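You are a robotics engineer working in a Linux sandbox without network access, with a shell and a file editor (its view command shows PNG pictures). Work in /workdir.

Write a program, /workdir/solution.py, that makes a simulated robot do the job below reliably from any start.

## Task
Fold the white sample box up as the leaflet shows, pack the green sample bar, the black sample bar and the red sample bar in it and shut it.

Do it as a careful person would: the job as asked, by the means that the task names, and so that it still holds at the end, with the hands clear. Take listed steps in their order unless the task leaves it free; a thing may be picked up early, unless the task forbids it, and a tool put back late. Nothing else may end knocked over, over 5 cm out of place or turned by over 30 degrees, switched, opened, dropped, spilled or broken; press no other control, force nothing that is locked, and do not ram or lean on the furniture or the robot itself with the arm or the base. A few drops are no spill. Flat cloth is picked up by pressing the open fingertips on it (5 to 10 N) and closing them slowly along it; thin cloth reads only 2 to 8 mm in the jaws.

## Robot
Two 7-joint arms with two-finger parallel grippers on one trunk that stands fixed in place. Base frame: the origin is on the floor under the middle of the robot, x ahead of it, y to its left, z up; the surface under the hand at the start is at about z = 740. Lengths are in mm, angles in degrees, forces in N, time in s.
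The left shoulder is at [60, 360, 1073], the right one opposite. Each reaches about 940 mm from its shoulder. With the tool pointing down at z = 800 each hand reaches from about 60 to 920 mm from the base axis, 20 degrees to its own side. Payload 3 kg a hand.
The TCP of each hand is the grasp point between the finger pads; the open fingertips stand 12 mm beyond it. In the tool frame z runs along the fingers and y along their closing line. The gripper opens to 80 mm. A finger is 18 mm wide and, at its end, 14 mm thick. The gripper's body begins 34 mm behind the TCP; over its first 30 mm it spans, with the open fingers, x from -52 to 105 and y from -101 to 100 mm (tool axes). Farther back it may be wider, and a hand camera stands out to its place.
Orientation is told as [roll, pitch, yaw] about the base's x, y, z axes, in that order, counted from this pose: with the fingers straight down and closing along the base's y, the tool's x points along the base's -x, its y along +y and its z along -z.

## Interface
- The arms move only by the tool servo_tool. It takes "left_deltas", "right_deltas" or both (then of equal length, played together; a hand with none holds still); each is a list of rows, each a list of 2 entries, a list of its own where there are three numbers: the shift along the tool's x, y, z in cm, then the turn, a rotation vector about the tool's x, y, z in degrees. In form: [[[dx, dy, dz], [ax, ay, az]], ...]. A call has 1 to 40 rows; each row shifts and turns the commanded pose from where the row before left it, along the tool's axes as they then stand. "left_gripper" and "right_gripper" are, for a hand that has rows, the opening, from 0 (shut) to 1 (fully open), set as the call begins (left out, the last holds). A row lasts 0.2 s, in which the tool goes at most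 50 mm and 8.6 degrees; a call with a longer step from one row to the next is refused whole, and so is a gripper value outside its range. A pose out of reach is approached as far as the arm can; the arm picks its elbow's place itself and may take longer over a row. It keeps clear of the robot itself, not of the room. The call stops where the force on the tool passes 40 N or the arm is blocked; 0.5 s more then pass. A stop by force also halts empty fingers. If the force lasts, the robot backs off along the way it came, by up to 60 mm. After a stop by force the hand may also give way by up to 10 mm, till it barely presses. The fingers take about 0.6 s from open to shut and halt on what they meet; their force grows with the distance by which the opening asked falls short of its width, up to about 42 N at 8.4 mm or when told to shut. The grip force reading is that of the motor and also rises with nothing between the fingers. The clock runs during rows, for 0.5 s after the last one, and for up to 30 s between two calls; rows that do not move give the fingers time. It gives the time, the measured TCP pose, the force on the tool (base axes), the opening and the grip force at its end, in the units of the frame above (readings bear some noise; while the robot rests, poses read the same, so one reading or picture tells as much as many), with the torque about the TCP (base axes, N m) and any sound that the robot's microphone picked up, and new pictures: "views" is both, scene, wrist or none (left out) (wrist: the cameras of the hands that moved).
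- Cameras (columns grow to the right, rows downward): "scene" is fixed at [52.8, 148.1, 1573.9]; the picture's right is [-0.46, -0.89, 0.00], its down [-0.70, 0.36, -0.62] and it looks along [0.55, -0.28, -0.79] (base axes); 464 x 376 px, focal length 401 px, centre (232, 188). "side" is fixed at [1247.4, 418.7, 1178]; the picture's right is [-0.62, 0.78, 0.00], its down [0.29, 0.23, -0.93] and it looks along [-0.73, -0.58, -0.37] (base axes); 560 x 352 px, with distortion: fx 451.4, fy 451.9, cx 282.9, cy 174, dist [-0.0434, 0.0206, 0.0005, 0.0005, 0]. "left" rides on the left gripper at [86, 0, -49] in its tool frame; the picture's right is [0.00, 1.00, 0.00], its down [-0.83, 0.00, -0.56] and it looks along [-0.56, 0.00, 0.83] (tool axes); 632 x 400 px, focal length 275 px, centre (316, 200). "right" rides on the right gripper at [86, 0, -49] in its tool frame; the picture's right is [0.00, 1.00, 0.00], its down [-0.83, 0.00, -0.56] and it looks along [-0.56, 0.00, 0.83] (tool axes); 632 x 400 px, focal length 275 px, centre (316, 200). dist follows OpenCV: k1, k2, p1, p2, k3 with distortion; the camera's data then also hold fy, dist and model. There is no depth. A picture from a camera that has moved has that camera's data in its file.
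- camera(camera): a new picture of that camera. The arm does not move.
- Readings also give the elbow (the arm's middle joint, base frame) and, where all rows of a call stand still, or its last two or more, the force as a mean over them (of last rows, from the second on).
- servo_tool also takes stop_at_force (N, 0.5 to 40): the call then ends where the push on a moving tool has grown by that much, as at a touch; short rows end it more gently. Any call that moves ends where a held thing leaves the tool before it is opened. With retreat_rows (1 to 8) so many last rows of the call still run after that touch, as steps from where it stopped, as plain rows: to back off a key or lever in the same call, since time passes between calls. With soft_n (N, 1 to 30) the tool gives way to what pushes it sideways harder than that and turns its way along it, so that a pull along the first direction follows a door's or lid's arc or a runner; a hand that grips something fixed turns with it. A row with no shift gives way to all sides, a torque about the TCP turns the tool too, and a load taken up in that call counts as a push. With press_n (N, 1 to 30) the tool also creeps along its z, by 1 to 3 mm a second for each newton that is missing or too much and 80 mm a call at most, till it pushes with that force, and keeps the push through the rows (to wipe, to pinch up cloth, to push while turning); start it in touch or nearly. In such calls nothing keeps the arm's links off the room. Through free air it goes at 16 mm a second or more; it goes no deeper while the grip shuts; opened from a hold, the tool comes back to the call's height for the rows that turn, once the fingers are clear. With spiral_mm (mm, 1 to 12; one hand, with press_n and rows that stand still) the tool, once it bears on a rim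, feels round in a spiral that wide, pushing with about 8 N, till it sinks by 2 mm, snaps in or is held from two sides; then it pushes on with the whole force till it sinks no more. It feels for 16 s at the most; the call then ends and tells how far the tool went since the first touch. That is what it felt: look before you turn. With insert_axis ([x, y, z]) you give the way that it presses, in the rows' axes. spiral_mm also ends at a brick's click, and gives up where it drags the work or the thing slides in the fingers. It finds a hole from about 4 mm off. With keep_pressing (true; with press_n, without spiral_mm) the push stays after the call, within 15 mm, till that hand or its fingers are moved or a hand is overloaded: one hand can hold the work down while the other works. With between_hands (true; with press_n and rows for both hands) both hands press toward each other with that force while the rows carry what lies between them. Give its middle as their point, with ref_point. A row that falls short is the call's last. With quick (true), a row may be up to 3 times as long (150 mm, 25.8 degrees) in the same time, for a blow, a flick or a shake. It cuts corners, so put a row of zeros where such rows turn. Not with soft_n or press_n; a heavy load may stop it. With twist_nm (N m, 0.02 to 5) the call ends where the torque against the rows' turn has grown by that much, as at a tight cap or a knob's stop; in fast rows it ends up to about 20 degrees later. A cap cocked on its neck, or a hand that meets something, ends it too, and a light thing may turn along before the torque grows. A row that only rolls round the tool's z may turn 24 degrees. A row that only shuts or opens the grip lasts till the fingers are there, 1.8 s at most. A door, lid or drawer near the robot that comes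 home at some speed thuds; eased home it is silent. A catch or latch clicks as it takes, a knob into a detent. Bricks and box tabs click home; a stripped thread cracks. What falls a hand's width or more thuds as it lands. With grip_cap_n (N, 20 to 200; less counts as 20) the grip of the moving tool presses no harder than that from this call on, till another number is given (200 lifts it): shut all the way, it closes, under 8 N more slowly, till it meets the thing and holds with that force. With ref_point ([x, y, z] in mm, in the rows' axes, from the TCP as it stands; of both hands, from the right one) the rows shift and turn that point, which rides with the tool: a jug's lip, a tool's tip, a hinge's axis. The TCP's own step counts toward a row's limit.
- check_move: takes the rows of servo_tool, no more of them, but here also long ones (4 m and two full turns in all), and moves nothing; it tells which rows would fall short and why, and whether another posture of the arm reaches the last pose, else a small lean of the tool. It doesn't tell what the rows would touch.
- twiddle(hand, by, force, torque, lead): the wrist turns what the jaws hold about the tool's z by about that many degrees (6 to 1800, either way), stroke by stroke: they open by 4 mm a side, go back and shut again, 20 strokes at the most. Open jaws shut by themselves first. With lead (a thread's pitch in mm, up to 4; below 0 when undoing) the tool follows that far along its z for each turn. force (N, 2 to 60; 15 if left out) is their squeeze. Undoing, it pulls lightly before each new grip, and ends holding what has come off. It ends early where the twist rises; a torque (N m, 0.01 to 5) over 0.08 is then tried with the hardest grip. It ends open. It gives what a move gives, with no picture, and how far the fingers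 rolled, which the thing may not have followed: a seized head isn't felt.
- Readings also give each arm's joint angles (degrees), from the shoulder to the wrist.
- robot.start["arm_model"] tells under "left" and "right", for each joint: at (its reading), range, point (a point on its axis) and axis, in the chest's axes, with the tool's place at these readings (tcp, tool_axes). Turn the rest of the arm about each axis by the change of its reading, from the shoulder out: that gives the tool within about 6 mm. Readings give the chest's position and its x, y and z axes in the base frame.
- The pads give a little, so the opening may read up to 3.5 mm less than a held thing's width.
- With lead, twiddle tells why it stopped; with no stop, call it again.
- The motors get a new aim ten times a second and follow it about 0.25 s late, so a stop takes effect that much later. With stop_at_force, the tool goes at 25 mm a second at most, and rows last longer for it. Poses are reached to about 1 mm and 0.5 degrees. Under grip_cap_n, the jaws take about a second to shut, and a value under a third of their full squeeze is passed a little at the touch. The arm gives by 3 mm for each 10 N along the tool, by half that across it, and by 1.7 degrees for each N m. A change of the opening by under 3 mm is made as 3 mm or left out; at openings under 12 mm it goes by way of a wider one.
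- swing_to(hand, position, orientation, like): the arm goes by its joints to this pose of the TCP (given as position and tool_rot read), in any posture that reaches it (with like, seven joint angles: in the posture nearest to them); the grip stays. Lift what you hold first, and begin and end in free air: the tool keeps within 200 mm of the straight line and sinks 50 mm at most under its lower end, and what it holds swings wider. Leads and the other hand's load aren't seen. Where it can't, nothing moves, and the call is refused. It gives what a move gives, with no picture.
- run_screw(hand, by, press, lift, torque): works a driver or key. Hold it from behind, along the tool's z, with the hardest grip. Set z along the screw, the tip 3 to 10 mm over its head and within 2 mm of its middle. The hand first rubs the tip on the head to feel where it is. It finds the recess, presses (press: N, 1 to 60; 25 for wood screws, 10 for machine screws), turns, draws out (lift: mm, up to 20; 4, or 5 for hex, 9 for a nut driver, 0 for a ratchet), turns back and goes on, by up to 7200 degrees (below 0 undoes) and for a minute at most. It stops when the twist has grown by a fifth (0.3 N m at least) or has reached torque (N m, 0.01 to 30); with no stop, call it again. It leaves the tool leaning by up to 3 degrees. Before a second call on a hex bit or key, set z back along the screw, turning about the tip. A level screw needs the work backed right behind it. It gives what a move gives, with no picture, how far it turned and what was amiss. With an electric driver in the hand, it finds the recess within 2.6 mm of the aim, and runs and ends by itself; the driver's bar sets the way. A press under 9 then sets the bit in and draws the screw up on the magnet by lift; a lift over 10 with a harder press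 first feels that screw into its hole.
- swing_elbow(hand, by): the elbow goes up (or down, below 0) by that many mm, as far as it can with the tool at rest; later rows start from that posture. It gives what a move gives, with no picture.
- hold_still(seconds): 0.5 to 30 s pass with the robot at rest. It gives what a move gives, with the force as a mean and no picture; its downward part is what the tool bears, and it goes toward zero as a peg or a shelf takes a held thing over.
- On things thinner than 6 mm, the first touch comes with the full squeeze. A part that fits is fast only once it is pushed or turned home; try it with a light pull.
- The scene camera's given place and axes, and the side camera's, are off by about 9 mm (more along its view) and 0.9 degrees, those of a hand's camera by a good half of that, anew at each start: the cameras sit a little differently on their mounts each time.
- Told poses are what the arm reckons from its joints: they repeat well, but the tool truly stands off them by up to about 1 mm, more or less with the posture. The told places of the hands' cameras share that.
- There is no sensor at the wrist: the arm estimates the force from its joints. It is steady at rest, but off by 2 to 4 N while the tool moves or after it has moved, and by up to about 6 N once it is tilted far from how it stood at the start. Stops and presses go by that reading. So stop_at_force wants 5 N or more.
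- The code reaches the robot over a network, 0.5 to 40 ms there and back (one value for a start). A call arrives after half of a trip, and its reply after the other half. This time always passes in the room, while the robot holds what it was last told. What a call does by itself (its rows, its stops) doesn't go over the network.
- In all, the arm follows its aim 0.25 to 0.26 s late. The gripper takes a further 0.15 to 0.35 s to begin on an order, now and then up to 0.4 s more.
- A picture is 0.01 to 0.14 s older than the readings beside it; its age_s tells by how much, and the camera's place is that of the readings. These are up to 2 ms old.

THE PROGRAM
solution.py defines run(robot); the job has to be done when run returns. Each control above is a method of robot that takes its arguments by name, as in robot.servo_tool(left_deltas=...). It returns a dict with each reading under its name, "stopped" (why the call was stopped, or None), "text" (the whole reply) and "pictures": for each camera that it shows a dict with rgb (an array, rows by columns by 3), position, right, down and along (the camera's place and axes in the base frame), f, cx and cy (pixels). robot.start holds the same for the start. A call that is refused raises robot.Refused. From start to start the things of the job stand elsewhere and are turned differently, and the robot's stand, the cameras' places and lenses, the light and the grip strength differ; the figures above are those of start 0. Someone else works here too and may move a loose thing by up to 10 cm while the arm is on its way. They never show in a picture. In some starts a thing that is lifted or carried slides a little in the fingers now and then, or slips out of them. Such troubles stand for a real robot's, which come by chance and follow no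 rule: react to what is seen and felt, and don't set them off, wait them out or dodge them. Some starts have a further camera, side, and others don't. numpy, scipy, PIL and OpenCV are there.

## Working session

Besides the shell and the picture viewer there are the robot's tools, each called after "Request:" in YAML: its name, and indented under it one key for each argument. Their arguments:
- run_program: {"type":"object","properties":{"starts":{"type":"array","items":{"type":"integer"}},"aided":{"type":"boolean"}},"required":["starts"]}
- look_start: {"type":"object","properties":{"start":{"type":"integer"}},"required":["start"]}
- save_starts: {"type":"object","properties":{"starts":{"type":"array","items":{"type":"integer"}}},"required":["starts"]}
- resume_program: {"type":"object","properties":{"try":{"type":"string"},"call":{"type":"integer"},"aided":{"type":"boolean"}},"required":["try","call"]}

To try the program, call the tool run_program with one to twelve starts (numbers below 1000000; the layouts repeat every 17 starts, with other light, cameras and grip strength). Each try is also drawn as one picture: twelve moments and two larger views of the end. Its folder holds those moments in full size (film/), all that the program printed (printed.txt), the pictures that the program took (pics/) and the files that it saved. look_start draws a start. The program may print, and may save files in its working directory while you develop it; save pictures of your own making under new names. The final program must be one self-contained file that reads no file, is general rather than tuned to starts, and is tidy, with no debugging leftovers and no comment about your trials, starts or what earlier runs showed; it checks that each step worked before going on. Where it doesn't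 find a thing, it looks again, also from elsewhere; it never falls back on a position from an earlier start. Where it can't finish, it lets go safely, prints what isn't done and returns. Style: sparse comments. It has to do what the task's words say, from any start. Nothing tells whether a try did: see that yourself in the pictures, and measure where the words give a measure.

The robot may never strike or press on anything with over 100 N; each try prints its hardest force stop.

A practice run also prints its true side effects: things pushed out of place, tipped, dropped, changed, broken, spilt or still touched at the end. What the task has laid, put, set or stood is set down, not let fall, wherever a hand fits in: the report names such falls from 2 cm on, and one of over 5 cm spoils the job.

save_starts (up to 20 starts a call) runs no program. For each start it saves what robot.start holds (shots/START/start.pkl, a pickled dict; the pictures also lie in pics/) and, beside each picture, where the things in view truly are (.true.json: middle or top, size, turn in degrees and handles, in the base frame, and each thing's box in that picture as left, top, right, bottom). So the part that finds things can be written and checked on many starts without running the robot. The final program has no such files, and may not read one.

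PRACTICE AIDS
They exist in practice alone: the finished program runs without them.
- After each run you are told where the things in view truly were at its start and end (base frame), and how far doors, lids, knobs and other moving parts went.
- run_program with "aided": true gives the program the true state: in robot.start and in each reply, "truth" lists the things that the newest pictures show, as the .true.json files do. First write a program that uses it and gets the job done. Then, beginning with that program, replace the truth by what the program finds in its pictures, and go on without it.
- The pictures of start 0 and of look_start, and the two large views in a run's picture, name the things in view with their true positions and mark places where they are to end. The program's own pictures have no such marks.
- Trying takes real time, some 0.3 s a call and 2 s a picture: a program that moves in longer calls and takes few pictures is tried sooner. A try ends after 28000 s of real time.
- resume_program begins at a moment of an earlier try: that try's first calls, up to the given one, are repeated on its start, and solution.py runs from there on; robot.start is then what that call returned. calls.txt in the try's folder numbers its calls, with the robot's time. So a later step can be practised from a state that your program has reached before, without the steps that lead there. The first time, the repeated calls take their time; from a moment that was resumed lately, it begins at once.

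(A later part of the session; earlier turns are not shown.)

```bash
cd /workdir && cat lib.py && cat e.py
```

```text
import numpy as np, cv2, pickle
from scipy.spatial.transform import Rotation as Rot
np.set_printoptions(precision=1,suppress=True,linewidth=200)
R0=np.diag([-1.,1,-1])
L,Rt='left','right'
def rx(a): return Rot.from_euler('x',a,degrees=True).as_matrix()
def ry(a): return Rot.from_euler('y',a,degrees=True).as_matrix()
def rz(a): return Rot.from_euler('z',a,degrees=True).as_matrix()
def rpy(r): return Rot.from_euler('xyz',r,degrees=True).as_matrix()@R0
def torpy(R): return Rot.from_matrix(R@R0).as_euler('xyz',degrees=True)
def vec(*a): return np.array(a,float)
class Bot:
    def __init__(s,robot):
        s.r=robot; s.last=robot.start; s.truth={}; s.n=0
        s.take(robot.start)
        s.cmd={h:s.meas(h) for h in (L,Rt)}
    def mark(s,name):
        pickle.dump((s.cmd,s.o,s.B,s.truth,s.n),open(name+'.pkl','wb')); print('MARK',name,'call',s.n)
    def resume(s,run,name):
        import glob
        s.cmd,s.o,s.B,s.truth,s.n=pickle.load(open(glob.glob(f'/workdir/runs/{run:03d}_*/{name}.pkl')[0],'rb'))
    def take(s,r):
        if 'left_position' in r: s.last=r
        for t in r.get('truth',[]) or []: s.truth[t['name'].replace('white sample box ','')]=t
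        s.fresh=[t['name'].replace('white sample box ','') for t in r.get('truth',[]) or []]
        return r
    def meas(s,h): return np.array(s.last[h+'_position']),rpy(s.last[h+'_tool_rot'])
    def force(s,h): return np.array(s.last[h+'_ft_force'])
    def call(s,paths,grip=None,**k):
        a=dict(k)
        for h,path in paths.items():
            p,R=s.cmd[h]; rows=[]
            for q,Q in path:
                rows.append([list(map(float,R.T@(q-p)/10)),list(map(float,Rot.from_matrix(R.T@Q).as_rotvec(degrees=True)))]); p,R=q,Q
            a[h+'_deltas']=rows; s.cmd[h]=(p,R)
        for h,g in (grip or {}).items(): a[h+'_gripper']=g/80
        s.n+=1
        r=s.take(s.r.servo_tool(**a))
        if r['stopped']:
            for h in (L,Rt): s.cmd[h]=s.meas(h)
        elif 'out of reach' in r['text']:
            for h in paths: s.cmd[h]=s.meas(h)
        for l in r['text'].split('\n'):
            if ('allow' not in l and ':' not in l[:26]) or any(w in l for w in ('reach','sound','stopped','hear','click')): print('   !',s.n,l[:160])
        return r
    def dense(s,h,way,v=40,w=7.5):
        p,R=s.cmd[h]; out=[]
        for q,Q in way:
            rv=Rot.from_matrix(R.T@Q).as_rotvec()
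            n=int(max(np.ceil(np.linalg.norm(q-p)/v),np.ceil(np.degrees(np.linalg.norm(rv))/w),1))
            out+=[(p+(q-p)*i/n,R@Rot.from_rotvec(rv*i/n).as_matrix()) for i in range(1,n+1)]; p,R=q,Q
        return out
    def go(s,h,way,v=40,g=None,still=0,**k):
        if isinstance(way,tuple): way=[way]
        path=s.dense(h,way,v); path+=[path[-1]]*still
        for i in range(0,len(path),40):
            r=s.call({h:path[i:i+40]},grip=None if g is None else {h:g},**k)
            if r['stopped'] or 'out of reach' in r['text']: break
        return r
    def both(s,ways,v=40,g=None,still=0,**k):
        paths={h:s.dense(h,[w] if isinstance(w,tuple) else w,v) for h,w in ways.items()}
        n=max(map(len,paths.values()))+still
        paths={h:p+[p[-1]]*(n-len(p)) for h,p in paths.items()}
        for i in range(0,n,40):
            r=s.call({h:p[i:i+40] for h,p in paths.items()},grip=g,**k)
            if r['stopped'] or 'out of reach' in r['text']: break
        return r
    def state(s,**k): pass
    def swivel(s,h):
        p,R=s.meas(h); d=(p-R[:,2]*210)[:2]-vec(60,360 if h==L else -360); e=vec(*s.last[h+'_elbow'][:2])-vec(60,360 if h==L else -360)
        return (d[0]*e[1]-d[1]*e[0])/np.linalg.norm(d)
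    def elbows(s,lim=50):
        for h in (L,Rt):
            if abs(s.swivel(h))>lim:
                a=s.swivel(h); t=s.last['time']; s.n+=1; r=s.take(s.r.swing_elbow(hand=h,by=250))
                print('elbow',h,round(a),round(s.swivel(h)),round(s.last['time']-t,1),s.last[h+'_joint angles'],(s.meas(h)[0]-s.cmd[h][0]).round(1)); s.cmd[h]=s.meas(h)
    def lean_in(s,h,d,force,first,limit=22):
        "advance along d until the push reaches force"
        f0=s.force(h); p,R=s.cmd[h]; t=first
        while True:
            r=s.go(h,(p+d*t,R),v=5,still=2); f=(f0-s.force(h))@d
            if r['stopped']: raise SystemExit
            if f>force-2.5 or t>limit: return t,f
            t+=2.5 if f<4 else np.clip((force-f)/3,1,4)
    def wait(s,t): s.n+=1; s.take(s.r.hold_still(seconds=t))
    def check(s,h,way,v=40):
        p,R=s.meas(h); rows=[]
        for q,Q in way:
            rows.append([list(map(float,R.T@(q-p)/10)),list(map(float,Rot.from_matrix(R.T@Q).as_rotvec(degrees=True)))]); p,R=q,Q
        return s.r.check_move(**{h+'_deltas':rows})
    def frame(s):
        t=s.truth['white sample box']; s.o=vec(*t['centre'][:2],740); yaw=t['yaw']-90
        for k in ('lid','back wall'):
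            if k in s.fresh and abs(s.truth['back wall']['now'])<3:
                d=s.o-vec(*s.truth[k]['centre']); yaw=(yaw+np.degrees(np.arctan2(d[1],d[0])))/2; break
        s.B=rz(yaw)
    def P(s,p,R=np.eye(3),at=(0,0,12)):
        "pose in box frame that puts tool point `at` on p"
        Q=s.B@R@R0
        return s.o+s.B@vec(*p)-Q@vec(*at),Q
    def tip(s,h,at=(0,0,12)):
        p,R=s.meas(h); return s.B.T@(p+R@vec(*at)-s.o)
    def ang(s,cam='scene'):
        s.take(s.r.camera(camera=cam)); s.n+=1
        t=s.truth['white sample box']
        sh=lambda k:''.join(w[0] for w in k.split()) if k!='lid' else 'lid'
        print('     ',t['centre'],t['yaw'],t['tilt'],' '.join(f"{sh(k)}={s.truth[k]['now']:.0f}" for k in sorted(s.fresh) if abs(s.truth[k].get('now',0))>.7))
    def log(s,tag=''):
        print(s.n,tag,*[f"{h[0].upper()}{s.tip(h)} F{(s.B.T@s.force(h)).round().astype(int)} g{s.last[h+'_grip_width']:.0f} e{s.swivel(h):.0f}" for h in (L,Rt)])
def look(cam,d,up):
    d=np.array(d,float);d/=np.linalg.norm(d)
    dn=np.array(up,float); dn-=d*(dn@d); dn/=np.linalg.norm(dn)
    r=np.cross(dn,d)
    C=np.array([[0,1,0],[-.829,0,-.559],[-.559,0,.829]]).T
    R=np.stack([r,dn,d],1)@C.T
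    R=Rot.from_matrix(R).as_matrix()
    return np.array(cam)-R@[86,0,-49],R

H={1:L,-1:Rt}
def cs(a): return np.cos(np.radians(a)),np.sin(np.radians(a))
def along(h,lean=0): return rx(-h*lean)@rz(-90*h)
def park(b,h,R=None,u=0): return b.P((u,h*150,130),along(h) if R is None else R)
def up(b,h,z=100):
    p,R=b.cmd[H[h]]; return vec(p[0],p[1],740+z+12),R
def hold(b,h,u,v,lean=12,depth=9):
    R=along(h,lean); z=3+9*cs(lean)[1]
    b.go(H[h],[b.P((u,v,100),R),b.P((u,v,z+10),R)],g=0)
    b.go(H[h],b.P((u,v,z-depth),R),v=6)
def drag(b,goal,yaw):
    spots={1:(40,55),-1:(-170,-55)}
    b.both({H[h]:[b.P((*spots[h],100),along(h,10)),b.P((*spots[h],12),along(h,10))] for h in H},g={L:0,Rt:0})
    b.both({H[h]:b.P((*spots[h],-1),along(h,10)) for h in H},v=5); b.log('pressed')
    o0=b.o.copy(); y0=np.degrees(np.arctan2(b.B[1,0],b.B[0,0])); o1=vec(*goal,740)
    n=int(max(np.linalg.norm(o1-o0)/12,abs(yaw-y0)/3))+1
    paths={L:[],Rt:[]}
    for t in np.linspace(0,1,n+1)[1:]:
        b.o=o0+(o1-o0)*t; b.B=rz(y0+(yaw-y0)*t)
        for h in H: paths[H[h]].append(b.P((*spots[h],-1),along(h,10)))
    b.call(paths); b.log('dragged')
    b.both({H[h]:[up(b,h),park(b,h)] for h in H})
def side(b,s):
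    at=(0,-14*s,12); W=H[s]
    def C(th,r): c,n=cs(th); return b.P((35,s*(96+r*c),1.5+r*n-2*max(0,c)),np.eye(3),at)
    b.go(W,b.P((35,s*160,100)),g=0)
    hold(b,-s,-35,-s*35); b.log('hold')
    b.go(W,[b.P((35,s*147,10),at=at),C(0,50)])
    b.go(W,C(0,33.5),v=5,still=1); b.log('push')
    b.go(W,[C(t,33) for t in np.linspace(0,136,28)[1:]],still=12); b.log('bent'); b.wait(3)
    b.go(W,[C(t,33) for t in np.linspace(136,70,8)]+[C(50,55),b.P((35,s*150,100))])
def ear_pose(b,s,f,a,z=27,w=86,d=None):
    d=d or (41 if f>0 else 37)
    Wf=rx(-s*(90-w)); yaw=-s*f*a+(0 if f>0 else -180*s)
    c,n=cs(a); p=vec(f*74,s*96.5,1.5)+Wf@vec(f*c*d,-s*n*d,z)
    return b.P(p,Wf@rz(yaw))
def ear(b,s,f,top):
    W=H[s]; C=lambda *a,**k:ear_pose(b,s,f,*a,**k)
    b.go(W,[C(0,55,77)],g=26)
    r=b.go(W,C(0,w=77),stop_at_force=12)
    if r['stopped']: raise SystemExit
    b.go(W,C(0),g=6,still=4)
    for a0,a1 in ((5,top),):
        r=b.go(W,[C(a) for a in np.arange(a0,a1+1,5)],stop_at_force=15); b.log('ear')
        if r['stopped']: break
    b.wait(5)
    b.go(W,[C(a) for a in np.arange(a1-7,80,-7)]+[C(85,90)],g=14)
    b.state(**{'rl'[s<0]+'fb'[f<0]+'e':90})
def press(b,h,u,v,R,depth=9):
    z=3-min((R@R0@vec(x,y,0))[2] for x in (-7,7) for y in (-13,13))
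    b.go(H[h],[b.P((u,v,100),R),b.P((u,v,z+5),R)],g=0,v=22)
    print('hold',b.lean_in(H[h],vec(0,0,-1),depth*2,10))
def FW(b,u,z,lam=0,g=0,pt='A',v=15):
    return b.P((u,v,z),ry(lam)@along(1),(0,{'A':-g/2-14,'B':-g/2,'C':g/2}[pt],12))
def ears(b):
    for s,f in ((1,-1),(-1,-1),(1,1),(-1,1)):
        u=150 if f<0 else -200
        RH=rz(s*20)@along(-s,12) if f<0 else along(-s,8)
        b.both({H[s]:ear_pose(b,s,f,0,110),H[-s]:b.P((u,-s*60,110),RH)})
        press(b,-s,u,-s*20,RH,depth=6)
        ear(b,s,f,145)
        b.both({H[h]:[up(b,h),park(b,h)] for h in H}); b.ang('side'); b.frame()
def front(b):
    F=lambda *a,**k:FW(b,*a,**k); RH=rz(-42)@ry(-12)@along(-1,17)
    b.both({L:F(185,90),Rt:b.P((-42,-30,110),RH)},g={L:0,Rt:0})
    press(b,-1,-42,-13,RH,11); b.log('hold')
    b.go(L,[F(176,10),F(175,-.5)])
    b.go(L,F(158.5,-.5),v=5,still=1); b.log('push')
    arc=lambda t,r=82:(76.5+r*cs(t)[0],1.5+r*cs(t)[1]-2*cs(t)[0])
    for t0,t1 in ((2,20),(23,44),(47,71)):
        b.go(L,[F(*arc(t,82-max(0,t-25)*.2)) for t in np.arange(t0,t1+1,3 if t0>2 else 2)]); b.log('lift'); b.ang('side')
    g=38
    b.go(L,F(86,70,5,g),g=g,still=3); b.log(); b.ang('side')
    for w in ((65,70,15),(50,66,22),(38,59,25),(31,54,25)):
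        r=b.go(L,F(*w,g),stop_at_force=25); b.log(str(w)); b.ang('side')
        if r['stopped']: raise SystemExit
    b.mark('d')
def turn_path(b,hinge,head,spin,ln,top,r0=None):
    "head: yaw of the outward direction; the hand starts with its closing line across the crease"
    out=rz(head)@vec(1,0,0); Z=vec(0,0,1); hinge=vec(*hinge,1.5); r=ln-10
    y0=head-90+(0 if spin<0 else 180); y0=(y0+180)%360-180
    Y=lambda t:Rot.from_rotvec(np.cross(Z,out)*t,degrees=True).as_matrix()
    def edge(th,r=r,z=0):
        c,n=cs(th); return b.P(hinge+out*(r*c+14)+Z*(r*n-2*c+z),rz(y0))
    def spun(t): return b.P(hinge+out*(2+14*cs(t)[0]+8*cs(t)[1])+Z*(r-4),Y(t/9)@rz(y0+spin*t))
    def over(th):
        c,n=cs(th); return b.P(hinge+(r-2)*(out*c+Z*n)+9*(out*n-Z*c),Y(10)@rz(y0+spin*90),(0,0,3))
    return edge,[edge(t,np.interp(t,(25,60),(r0 or r,r))) for t in range(5,86,5)]+[spun(t) for t in range(0,91,15)]+[over(t) for t in range(95,top+1,5)],over
FL={'flap':((-262,15),180,1,36),1:((-205,92),90,-1,35.5),-1:((-205,-92),-90,1,35.5)}
def turn(b,key,top):
    w=1 if key=='flap' else key; W=H[w]; h=-w
    u,v,yaw,roll,lean=(-170,-42,47,13,21) if key=='flap' else (-167,-43,38,-12,19)
    RH=rz(-h*yaw)@ry(-roll)@along(h,lean); ln=FL[key][3]
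    edge,path,over=turn_path(b,*FL[key],top)
    b.both({W:edge(0,ln+10,90),H[h]:b.P((u,-h*(v-20),100),RH)},g={L:0,Rt:0})
    press(b,h,u,-h*v,RH,11)
    b.go(W,[edge(0,ln+7,8),edge(0,ln+7,4),edge(0,ln+6)],v=22)
    t,f=b.lean_in(W,-b.B@rz(FL[key][1])@vec(1,0,0),14,7); b.log(f'push {t:.1f} {f:.1f}')
    edge,path,over=turn_path(b,*FL[key],top,ln+6-t)
    r=b.go(W,path[:17]); b.log('up'); b.ang('side')
    if r['stopped']: raise SystemExit
    r=b.go(W,path[17:],still=5); b.log('over'); b.ang('side'); b.wait(4)
    p,R=over(90)
    b.go(W,[over(t) for t in range(top-15,89,-15)]+[(p+vec(0,0,80),R)])
    b.both({H[k]:[up(b,k),park(b,k,u=-120)] for k in H}); b.elbows(); b.ang('side'); b.frame()
def pinch(b,h,v=0,lean=0,z=12):
    R=along(h,lean)
    b.go(H[h],[b.P((73.3,v,100),R),b.P((73.3,v,60),R)],g=34,v=25)
    r=b.go(H[h],b.P((73.3,v,z),R),stop_at_force=12)
    if r['stopped']: raise SystemExit
    b.go(H[h],b.P((73.3,v,z),R),g=0,still=5); b.log('pinch')
    return lambda dz=0:b.P((73.3,v,z+dz),R)
def shift(b,h,pose,goal,yaw):
    b.o=vec(*goal,740); b.B=rz(yaw); b.go(H[h],pose(),v=10,still=1)
def unpinch(b,h,pose):
    b.go(H[h],pose(),g=34,still=3); b.go(H[h],pose(90),g=34,v=25)
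def lidpt(a,c,r=143.5,n=0):
    "point r along the lid and n outside it, for back wall angle a and lid hinge angle c"
    return (-76.5-43.5*cs(a)[0]-r*cs(a+c)[0]-n*cs(a+c)[1],1.5+43.5*cs(a)[1]+r*cs(a+c)[1]-n*cs(a+c)[0])
def lid_pose(b,a,c,r,lam,v=45,lean=0,n=1.5):
    u,z=lidpt(a,c,r,n); return b.P((u,v,z),rx(-lean)@ry(lam)@along(1),(0,14,12))
def tuck(b,s,top=158):
    W=H[s]
    def C(e,z=40,back=0):
        c,n=cs(e); return b.P((-74-34*c-1.5*n-back,s*(96.5-34*n+1.5*c-9),z),along(s,13),(0,14*s,-4))
    b.go(W,[C(80,105,8),C(80,40,8)],g=0,v=20)
    r=b.go(W,[C(e) for e in range(80,top+1,6)],still=2); b.log('tuck'); b.ang('side'); b.wait(4)
    b.go(W,[C(e) for e in range(top-12,85,-12)]+[C(85,40,4),C(85,115,4)])
def W_(p,R,at=(0,0,12)): Q=R@R0; return vec(p[0],p[1],740+p[2])-Q@vec(*at),Q
def bar(b,name):
    b.ang('side'); t=b.truth[name+' sample bar']; return vec(*t['centre'][:2]),t['yaw']
def fetch(b,h,c):
    sh=vec(60,360*h); d=c-sh; az=np.degrees(np.arctan2(d[1],d[0]))
    def T(x,z):
        tilt=np.clip((np.linalg.norm(vec(x,c[1])-sh)-755)/2.8,0,42)
        return W_((x,c[1],z+9),rz(az)@ry(-tilt)@rz(180),(0,0,3))
    x1=60+np.sqrt(768**2-(c[1]+360)**2)
    b.go(H[h],[T(x1,170),T(c[0]-4,50),T(c[0]-4,23)],g=0,v=25)
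    print(b.lean_in(H[h],vec(0,0,-1),9,8)); z=b.cmd[H[h]][0][2]+b.cmd[H[h]][1][2,2]*3-749; b.log(f'on bar {z:.1f}')
    b.go(H[h],[T(x,z) for x in np.linspace(c[0]-4,x1-4,int((c[0]-x1)/8)+2)],still=1); b.log('fetched')
    b.go(H[h],T(x1-4,170 if h>0 else 90),v=25)
def pack(b,name,v):
    c,yaw=bar(b,name); h=-1; W=H[h]
    if np.linalg.norm(c-vec(60,360*h))>782: k=1 if c[1]>0 else -1; fetch(b,k,c); k>0 and b.go(L,rest(b,1)); c,yaw=bar(b,name); print(c,yaw)
    psi=-h*(20+(-h*(yaw-90)-20)%180); G=lambda z:W_((*c,z),rz(psi))
    b.go(W,[G(90),G(35)],g=62,v=25); r=b.go(W,G(4),stop_at_force=12)
    f0=b.force(W); b.go(W,G(4),g=0,still=5); b.log('grip')
    b.go(W,G(62),v=20); b.wait(1); print('weight',b.force(W)-f0)
    D=lambda z,v=v:b.P((-3,v,z),rz(90-90*h))
    b.go(W,D(65),v=25)
    if v==0: pass
    b.go(W,D(22),v=15); r=b.go(W,D(6),stop_at_force=7); b.log('down')
    b.go(W,b.cmd[W],g=47,still=4); b.go(W,D(65),g=47,v=20)
    if v<0:
        b.go(W,D(65,0),g=0,still=3); b.go(W,D(30,0),v=15); b.go(W,D(8,0),stop_at_force=10); b.go(W,D(8,0),g=52,still=5); b.go(W,D(65,0),g=44,v=20)
    b.go(W,rest(b,h)); b.ang('scene'); print(b.B.T@(vec(*b.truth[name+' sample bar']['centre'])-b.o),b.truth[name+' sample bar']['yaw'])
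def home(b,h,pose):
    p,R=pose; w=p-R[:,2]*207; az=np.degrees(np.arctan2(w[1]-360*h,w[0]-60)); x=R@vec(-1,0,0)
    like=[-h*az,25,0,115,0,45,(h*(np.degrees(np.arctan2(x[1],x[0]))-az)+225)%360-225]
    t=b.last['time']; q=b.last[H[h]+'_joint angles']; b.n+=1
    r=b.take(b.r.swing_to(hand=H[h],position=list(map(float,p)),orientation=list(map(float,torpy(R))),like=list(map(float,like))))
    b.cmd[H[h]]=b.meas(H[h]); print('home',q,'->',b.last[H[h]+'_joint angles'],round(b.last['time']-t,1),r['stopped'],(b.meas(H[h])[0]-p).round(1))
def behind(b,a,c,r,tilt=25,gap=0):
    "closed finger, camera backward, bearing on the lid's outside"
    if a+c<90-tilt:
        k,n=cs(tilt); u,z=lidpt(a,c,143.5,1.5); u+=-(9+gap)*k+(143.5-r)*n; z-=(9+gap)*n+(143.5-r)*k
    else: u,z=lidpt(a,c,r,10.5+gap)
    return b.P((u,0,z),ry(-tilt),(0,0,3))
def level(b,u,z): return b.P((u,0,z),ry(-93),(0,0,3))
def sweep(b,*keys,step=9,show=True):
    for s0,s1 in zip(keys,keys[1:]):
        s0,s1=vec(*s0),vec(*s1); n=int(np.linalg.norm(behind(b,*s0)[0]-behind(b,*s1)[0])/step)+2
        r=b.go(L,[behind(b,*(s0+(s1-s0)*t)) for t in np.linspace(0,1,n)]); b.log(f'to {s1}'); b.state(bw=s1[0],lid=s1[1]); b.ang('side')
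        if r['stopped']: raise SystemExit
def swing(b,h,pose,goal,yaw):
    o0=b.o.copy(); y0=np.degrees(np.arctan2(b.B[1,0],b.B[0,0])); o1=vec(*goal,740); way=[]
    for t in np.linspace(0,1,int(max(np.linalg.norm(o1-o0)/10,abs(yaw-y0)/3))+2)[1:]:
        b.o=o0+(o1-o0)*t; b.B=rz(y0+(yaw-y0)*t); way.append(pose())
    b.go(H[h],way,still=2)
def rest(b,h): return W_((620,b.o[1]+(290 if h>0 else -220),200),rz(-90*h))
def run(robot):
    b=Bot(robot); b.resume(24,'k2'); b.state(rs=88,ls=88,rfe=90,lfe=90,rbe=90,lbe=90,fw=90,wt=80,iw=100,lf=97,llw=97,rlw=94)
    b.go(L,rest(b,1)); home(b,1,rest(b,1))
    R=along(-1,20); unpinch(b,-1,lambda dz=0:b.P((73.3,-55,18+dz),R))
    pose=pinch(b,-1,0,0,14); swing(b,-1,pose,(520,-5),-90); b.ang('side'); b.log(); b.mark('r')
    b.go(L,[level(b,-320,100),level(b,-300,-28),level(b,-238,-28)],g=0,v=25); b.log('under'); print(b.last['left_joint angles'])
    sweep(b,(0,0,118,93,17),(0,0,118,93,0),(14,14,118,93,0),(30,32,119,93,0),(50,48,120,93,0))
    b.wait(4)
    sweep(b,(50,48,120,93,0),(18,22,120,93,14),step=18)
    b.go(L,[level(b,-215,45),level(b,-160,18),level(b,-136,16)],v=15); b.state(bw=20,lid=25); b.log('corner'); b.ang('side')
    def wall(a,r=40): u,z=lidpt(a,0,r-43.5,1.5); return level(b,u-9,z-3*cs(a)[0])
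    for a0,a1 in ((20,45),(45,70),(70,88)):
        b.go(L,[wall(a,np.interp(a,(20,60),(43,38))) for a in np.arange(a0,a1+1,5 if a0<70 else 3)]); b.log(f'wall {a1}'); b.state(bw=a1); b.ang('side')
    print(b.lean_in(L,b.B@vec(1,0,0),12,3)); b.log('wall'); b.ang('side'); b.wait(6); b.ang('side')
    b.go(L,[level(b,-125,35),level(b,-200,60),level(b,-300,150),rest(b,1)],v=20); b.state(bw=53); home(b,1,rest(b,1))
    unpinch(b,-1,pose); b.go(Rt,rest(b,-1)); b.ang('side'); b.frame(); b.mark('m')
```

```bash
cd /workdir && cat dry.py && cat arm.py && cat tools.py && cat geo.py && cat last.sh; ls runs/028_start0 runs/028_start0/film
```

```text
"kinematic dry run of solution.py: prints clearances per call"
import sys,runpy,numpy as np,geo,pickle,arm
from tools import load,truth
m=runpy.run_path('solution.py'); Bot=m['Bot']; G=m['run'].__globals__
class Fake:
    def __init__(s): s.start=load(0); s.start['truth']=list(truth(0).values())
g={'left':0,'right':0}; A={}; Q={'left':[40,30,0,110,0,40,-50],'right':[40,30,0,110,0,40,-50]}
def call(s,paths,grip=None,**k):
    s.n+=1; g.update(grip or {}); n=len(next(iter(paths.values())))
    hh=(999,''); card={h:(999,'') for h in paths}; env=dict(card)
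    aa=(999,); miss=0; j6=99
    for i in range(n):
        prev=dict(s.cmd)
        for h in paths: s.cmd[h]=paths[h][i]
        if all(prev[h] is s.cmd[h] for h in paths): continue
        if i%3==0 or i==n-1:
            for h in Q: Q[h],e=arm.nominal(h,*s.cmd[h]); miss=max(miss,e); j6=min(j6,Q[h][5])
            aa=min(aa,[x for x in arm.armarm(Q['left'],Q['right'])][0])
        hh=min(hh,geo.handhand(s.cmd['left'],g['left'],s.cmd['right'],g['right']))
        for h in paths:
            p,R=s.cmd[h]; c,e=geo.handcard(s.B.T@(p-s.o),s.B.T@R,g[h],A,-2000); card[h]=min(card[h],c); env[h]=min(env[h],e)
    for h in g: s.last[h+'_position']=s.cmd[h][0]; s.last[h+'_tool_rot']=m['torpy'](s.cmd[h][1])
    bad=[x for x in [hh,*card.values(),*env.values()] if x[0]<int(sys.argv[1] if len(sys.argv)>1 else 15)]
    if aa[0]<(200 if 'fore' in aa else 140): bad.append(aa)
    if miss>.5: bad.append(('REACH',round(miss),[Q[h].round().tolist() for h in paths]))
    if j6<15: bad.append(('j6',round(j6)))
    if bad: print(s.n,[ (h[0],s.tip(h).round().tolist()) for h in paths],bad)
    return {'stopped':None,'text':''}
Bot.call=call
Bot.ang=Bot.wait=lambda s,*a:setattr(s,'n',s.n+1)
Bot.elbows=lambda s:None
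def li(s,h,d,f,first,limit=0):
    p,R=s.cmd[h]; s.go(h,(p+d*5,R)); return 12,0
Bot.lean_in=li
Bot.log=lambda s,t='':None
Bot.mark=lambda s,t:print('--',t)
Bot.state=lambda s,**k:A.update(k)
f0=Bot.frame
Bot.frame=lambda s:None if hasattr(s,'o') else f0(s)
G['home']=lambda b,h,p:b.cmd.update({G['H'][h]:p})
m['run'](Fake())
import numpy as np
from scipy.spatial.transform import Rotation as Rot
from scipy.optimize import least_squares
from tools import load
M=load(0)['arm_model']
def fk(h,q):
    m=M[h]; R=np.eye(3); t=np.zeros(3); P=[]
    for p,ax,at,a in zip(m['point'],m['axis'],m['at'],q):
        p=np.array(p,float); P.append(R@p+t)
        Q=Rot.from_rotvec(np.array(ax)/np.linalg.norm(ax)*(a-at),degrees=True).as_matrix()
        t=t+R@(p-Q@p); R=R@Q
    return R@np.array(m['tcp'])+t+[0,0,1073],R@np.array(m['tool_axes']).T,np.array(P)+[0,0,1073]
def ik(h,p,R,q0=None,w=.02):
    lo,hi=np.array(M[h]['range']).T
    q0=np.array(M[h]['at'],float) if q0 is None else np.array(q0,float)
    def f(q):
        a,B,_=fk(h,q); return np.r_[a-p,Rot.from_matrix(B.T@R).as_rotvec()*200,q[2]*w]
    s=least_squares(f,np.clip(q0,lo+1.1,hi-1.1),bounds=(lo+1,hi-1)); return s.x,np.linalg.norm(s.fun[:6])
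def segd(a,b,c,d):
    t=np.linspace(0,1,25)[:,None]; A=a+(b-a)*t; B=c+(d-c)*t
    return np.linalg.norm(A[:,None]-B[None],axis=2).min()
def links(h,q):
    p,R,P=fk(h,q)
    return {'upper':(P[1],P[3]),'fore':(P[3],P[4]),'wrist':(P[4],p-R[:,2]*207),'l7':(p-R[:,2]*250,p-R[:,2]*110)}
def armarm(ql,qr):
    A,B=links('left',ql),links('right',qr)
    return sorted((round(segd(*A[i],*B[j])),i,j) for i in A for j in B)[:3]

def nominal(h,p,R):
    k=1 if h=='left' else -1; w=p-R[:,2]*207; az=np.degrees(np.arctan2(w[1]-360*k,w[0]-60))
    x=R@np.array([-1.,0,0]); yaw=np.degrees(np.arctan2(x[1],x[0])); j7=(-k*az+k*yaw+225)%360-225
    return ik(h,p,R,[-k*az,35,0,105,0,45,max(j7,-205)])
import pickle, numpy as np, cv2, json
from PIL import Image
def load(s): return pickle.load(open(f'/workdir/shots/{s}/start.pkl','rb'))
def truth(s):
    out={}
    import glob
    for f in sorted(glob.glob(f'/workdir/shots/{s}/pics/*.true.json')):
        for t in json.load(open(f))['things']: out[t['name']]=t
    return out
def sheet(ims,cols,path,scale=1):
    h=max(i.shape[0] for i in ims); w=max(i.shape[1] for i in ims)
    rows=(len(ims)+cols-1)//cols
    S=np.zeros((rows*h,cols*w,3),np.uint8)
    for k,i in enumerate(ims):
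        S[k//cols*h:k//cols*h+i.shape[0],k%cols*w:k%cols*w+i.shape[1]]=i
    if scale!=1: S=cv2.resize(S,None,fx=scale,fy=scale,interpolation=cv2.INTER_CUBIC if scale>1 else cv2.INTER_AREA)
    Image.fromarray(S).save(path)
def pic(path):
    c=json.load(open(path[:-4]+'.json')); c={k:(np.array(v) if isinstance(v,list) else v) for k,v in c.items()}
    c['rgb']=np.array(Image.open(path).convert('RGB')); return c
def proj(c,P):
    d=np.asarray(P,float)-c['position']; z=d@c['along']; x=d@c['right']/z; y=d@c['down']/z
    if 'dist' in c:
        k1,k2,p1,p2,k3=c['dist']; r=x*x+y*y; g=1+k1*r+k2*r*r+k3*r**3
        x,y=x*g+2*p1*x*y+p2*(r+2*x*x),y*g+p1*(r+2*y*y)+2*p2*x*y
    return np.stack([c['cx']+c['f']*x,c['cy']+c.get('fy',c['f'])*y],-1),z
def ortho(c,o,yaw,ur,vr,res,z):
    # image: up = +u, left = +v
    u=np.arange(ur[1],ur[0],-res); v=np.arange(vr[1],vr[0],-res)
    U,V=np.meshgrid(u,v,indexing='ij'); a=np.radians(yaw)
    P=np.stack([o[0]+U*np.cos(a)-V*np.sin(a),o[1]+U*np.sin(a)+V*np.cos(a),U*0+z],-1)
    q,d=proj(c,P); q=(q-.5).astype(np.float32); q[d<0]=-10
    return cv2.remap(c['rgb'],q[...,0],q[...,1],cv2.INTER_CUBIC)
import numpy as np
from scipy.spatial.transform import Rotation as Rot
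def boxes(g):
    h=g/2
    B={'body':[-22,22,-102,102,-112,-34],'block':[-52,-22,-17,17,-90,-46],'cam':[75,113,-15,15,-85,-45],'strut':[22,80,-6,6,-100,-65],
       'l7':[-45,45,-45,45,-250,-112],'nub':[-45,30,-92,-40,-160,-118]}
    for s in (1,-1):
        y=sorted((s*h,s*(h+14))); B['tip%d'%s]=[-9,9,*y,-6,12]
        y=sorted((s*(h+4),s*(h+20))); B['mid%d'%s]=[-10,10,*y,-14,-6]
        y=sorted((s*(h+8),s*(h+26))); B['shank%d'%s]=[-10.5,10.5,*y,-34,-14]
    return B
def pts(bx,st=7):
    ax=[np.linspace(bx[2*i],bx[2*i+1],max(2,int((bx[2*i+1]-bx[2*i])/st)+1)) for i in range(3)]
    G=np.stack(np.meshgrid(*ax,indexing='ij'),-1); m=np.zeros(G.shape[:3],bool)
    m[0]=m[-1]=True; m[:,0]=m[:,-1]=True; m[:,:,0]=m[:,:,-1]=True
    return G[m]
def sdf(P,bx):
    bx=np.array(bx,float); c=(bx[::2]+bx[1::2])/2; e=(bx[1::2]-bx[::2])/2
    q=np.abs(P-c)-e
_c={}
def cloud(g):
    g=round(g)
    if g not in _c: _c[g]={k:pts(v) for k,v in boxes(g).items()}
    return _c[g]
def handhand(a,ga,b,gb):
    best=(999,'')
    if np.linalg.norm(a[0]-b[0])>450: return best
    Bb=boxes(gb)
    for k,P in cloud(ga).items():
        Q=((P@a[1].T+a[0])-b[0])@b[1]
        for j,bx in Bb.items():
            d=sdf(Q,bx).min()
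            if d<best[0]: best=(round(d),k+'-'+j)
    return best
def R_(ax,a): return Rot.from_euler(ax,a,degrees=True).as_matrix()
def panels(A):
    "name -> (origin, rotation, local box); local x away from hinge, z = inside face normal"
    out={}; I=np.eye(3); g=lambda k:A.get(k,0)
    def child(o,R,at,heading,ang): return o+R@np.array(at,float),R@R_('z',heading)@R_('y',-ang)
    o=np.array([0,0,1.5]); out['base']=(o,I,[-76.5,76.5,-96.5,96.5,-1.5,1.5])
    for s,n in ((1,'r'),(-1,'l')):
        so,sR=child(o,I,(0,96.5*s,0),90*s,g(n+'s')); out[n+'s']=(so,sR,[0,43.5,-74,74,-1.5,1.5])
        for f,m,ln in ((1,'fe',55),(-1,'be',50)):
            eo,eR=child(so,sR,(22.5,-s*f*74,0),-s*f*90,g(n+m)); out[n+m]=(eo,eR,[0,ln,-19.5,19.5,-1.5,1.5])
    fo,fR=child(o,I,(76.5,0,0),0,g('fw')); out['fw']=(fo,fR,[0,43.5,-96.5,96.5,-1.5,1.5])
    to,tR=child(fo,fR,(43.5,0,0),0,g('wt')); out['wt']=(to,tR,[0,6.5,-94,94,-1.5,1.5])
    io,iR=child(to,tR,(6.5,0,0),0,g('iw')); out['iw']=(io,iR,[0,44,-93,93,-1.5,1.5])
    bo,bR=child(o,I,(-76.5,0,0),180,g('bw')); out['bw']=(bo,bR,[0,43.5,-96.5,96.5,-1.5,1.5])
    lo,lR=child(bo,bR,(43.5,0,0),0,g('lid')); out['lid']=(lo,lR,[0,142,-92,92,-1.5,1.5])
    out['lf']=(*child(lo,lR,(142,0,0),0,g('lf')),[0,36,-85,85,-1.5,1.5])
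    for s,n in ((1,'r'),(-1,'l')): out[n+'lw']=(*child(lo,lR,(70,-92*s,0),-90*s,g(n+'lw')),[0,35.5,-55,55,-1.5,1.5])
    return out
def handcard(p,R,g,A,foot=-275,skip=('tip','mid','shank')):
    best=(999,''); env=(999,'')
    Pn=panels(A)
    for k,P in cloud(g).items():
        Q=P@R.T+p
        d=((Q[:,1]-foot+Q[:,2]*.466)*.906)[Q[:,2]<275]
        if len(d) and d.min()<env[0]: env=(round(d.min()),k+'-leaflet')
        if k.startswith(skip): continue
        if Q[:,2].min()<env[0]: env=(round(Q[:,2].min()),k+'-table')
        for j,(o,Rp,bx) in Pn.items():
            d=sdf((Q-o)@Rp,bx).min()
            if d<best[0]: best=(round(d),k+'-'+j)
    return best,env
cat $(ls -d /workdir/runs/* | tail -1)/printed.txt
runs/028_start0:
calls.txt
film
film.png
m.pkl
pics
printed.txt
r.pkl
solution.py

runs/028_start0/film:
00_489s.png
01_489s.png
02_515s.png
03_515s.png
04_515s.png
05_515s.png
06_543s.png
07_543s.png
08_543s.png
09_543s.png
10_568s.png
11_568s.png
```

View /workdir/start0/pics/000_scene.png

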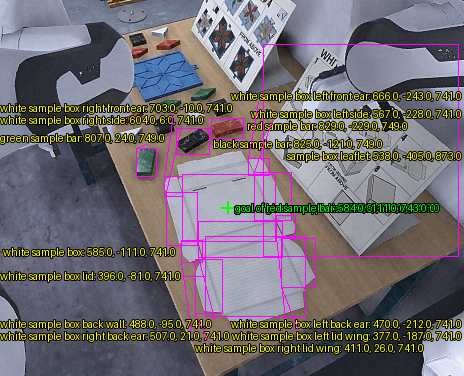

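View /workdir/runs/028_start0/film.png

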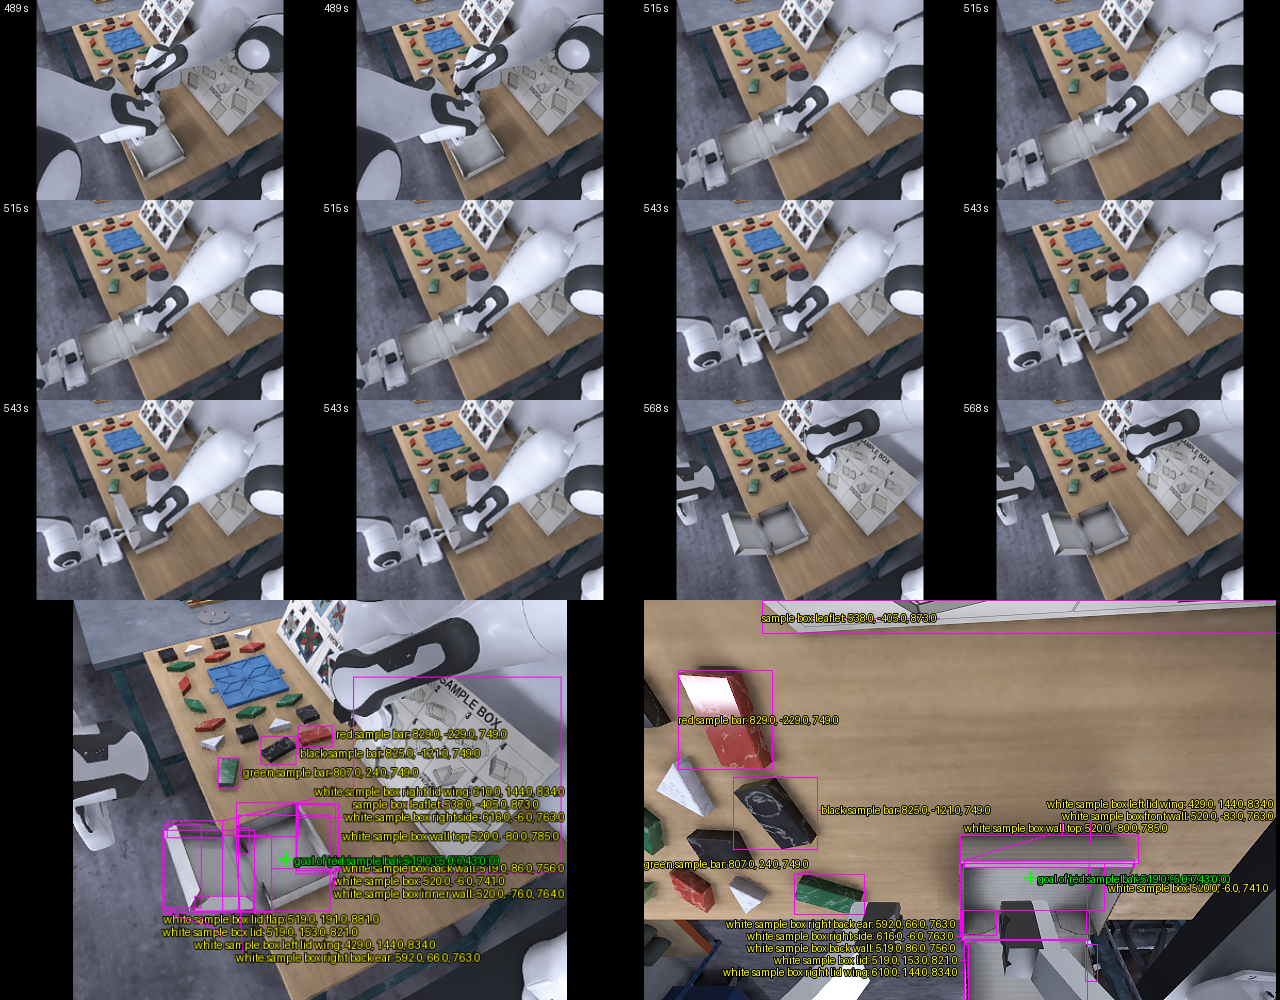

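```bash
cd /workdir && cat runs/028_start0/printed.txt | tail -50; tail -5 runs/028_start0/calls.txt
```

```text
home [5.3, 11.7, 2.9, 122.2, -0.5, 46.1, -81.7] -> [-4.2, 11.9, 12.5, 122.4, -3.3, 46.1, -79.8] 1.2 None [ 0.1 -1.1 -0.4]
275 pinch L[ 44.4 288.4 199.8] F[-1  2  0] g0 e13 R[72.2 -1.  13.7] F[-2 -1 -2] g9 e-4
      [520.0, -6.0, 742.0] 0.0 0 fw=90 iw=98 lbe=92 lfe=90 ls=89 lf=98 rbe=92 rlw=94 rs=89 wt=83
277  L[-285.3  100.1  199.8] F[-3  1 -1] g0 e13 R[75.2 -0.4 13.8] F[ 1 -1 -2] g9 e51
MARK r call 277
278 under L[-230.7    0.5  -28. ] F[-4  3  3] g0 e97 R[75.1 -0.4 13.8] F[ 0 -2 -1] g9 e51
[-33.8, 64.3, 21.3, 111.8, 64.0, 77.7, -167.0]
279 to [  0.   0. 118.  93.   0.] L[-231.3   -0.4   -8.5] F[-3  3  3] g0 e97 R[75.2 -0.3 13.9] F[ 1 -1 -1] g9 e51
      [520.0, -6.0, 742.0] 0.0 0 fw=90 iw=98 lfe=90 llw=97 ls=89 lf=98 rlw=94 rs=89 wt=83
281 to [ 14.  14. 118.  93.   0.] L[-221.    -0.1   57.9] F[-2  2  2] g0 e100 R[74.9 -0.5 14.2] F[ 0 -1  0] g9 e51
      [520.0, -6.0, 744.0] 0.0 2 bw=14 fw=90 iw=98 lfe=90 llw=97 ls=89 lid=10 lf=98 rlw=94 rs=89 wt=83
283 to [ 30.  32. 119.  93.   0.] L[-172.7    0.   123.1] F[-4  3  2] g0 e99 R[74.9 -0.6 14.1] F[ 2 -1  0] g9 e51
      [520.0, -6.0, 745.0] 0.0 2 bw=42 fw=90 iw=97 lfe=90 llw=97 ls=89 lid=12 lf=98 rlw=94 rs=89 wt=83
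285 to [ 50.  48. 120.  93.   0.] L[-91.1   0.3 155.1] F[-3  3  3] g0 e106 R[75.2 -0.6 13.9] F[ 2 -2  0] g9 e52
      [520.0, -6.0, 744.0] 0.0 2 bw=75 fw=90 iw=97 lfe=90 llw=97 ls=89 lid=10 lf=98 rlw=94 rs=89 wt=83
288 to [ 18.  22. 120.  93.  14.] L[-219.     0.3   73.3] F[-2  2  3] g0 e96 R[75.1 -0.6 13.8] F[ 2 -1 -1] g9 e53
      [520.0, -6.0, 742.0] 0.0 0 bw=35 fw=90 iw=98 lfe=90 llw=97 ls=89 lf=98 rlw=94 rs=89 wt=83
290 corner L[-129.1   -0.1   16.1] F[-4  3  3] g0 e121 R[75.  -0.6 13.8] F[ 0  0 -1] g9 e53
      [520.0, -6.0, 742.0] 0.0 0 bw=35 fw=90 iw=98 lbe=92 lfe=90 llw=97 ls=89 rbe=92 rlw=94 wt=83
292 wall 45 L[-107.5    0.5   26.1] F[-5  2  2] g0 e126 R[75.3 -0.5 13.8] F[ 1 -1 -1] g9 e52
      [520.0, -6.0, 742.0] 0.0 0 bw=48 fw=90 iw=98 lbe=92 lfe=90 llw=97 ls=89 rbe=92 rlw=94 wt=83
294 wall 70 L[-92.4  -0.1  35.6] F[-5  4  3] g0 e130 R[75.4 -0.8 13.7] F[ 3 -2 -1] g9 e52
      [519.0, -6.0, 742.0] 0.0 0 bw=69 fw=90 iw=98 lbe=92 lfe=90 ls=89 rbe=92 rlw=94 rs=89 wt=83
296 wall 88 L[-82.5   0.2  38.8] F[-6  3  3] g0 e132 R[76.1 -0.5 13.7] F[ 4 -1 -1] g9 e52
      [520.0, -7.0, 742.0] 0.0 0 bw=82 fw=90 iw=98 lbe=92 lfe=90 ls=89 rbe=92 rlw=94 rs=89 wt=83
(np.float64(15.833333333333334), np.float64(10.200000000000001))
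304 wall L[-71.3   2.3  38.3] F[-16   3   2] g0 e133 R[80.4  0.2 13.9] F[13  0  0] g9 e53
      [521.0, -12.0, 742.0] 0.0 0 bw=91 fw=91 iw=98 lbe=94 lfe=90 ls=89 rbe=94 rlw=94 rs=89 wt=82
      [521.0, -12.0, 742.0] 0.0 0 bw=91 fw=91 iw=98 lbe=97 lfe=90 ls=89 rbe=97 rlw=94 rs=89 wt=82
home [-10.4, 12.0, 18.3, 122.6, -5.6, 46.1, -78.2] -> [-5.7, 11.8, 13.7, 122.5, -4.0, 46.0, -79.6] 0.9 None [ 0.5 -0.2  0.1]
      [520.0, -6.0, 741.0] 0.0 0 fw=89 iw=97 lfe=90 llw=97 lf=98 rbe=92 rlw=94 rs=89 wt=82
MARK m call 313
309 562.1 s swing_to
310 563.9 s servo_tool
311 565.2 s servo_tool
312 568.1 s servo_tool
313 568.2 s camera
```

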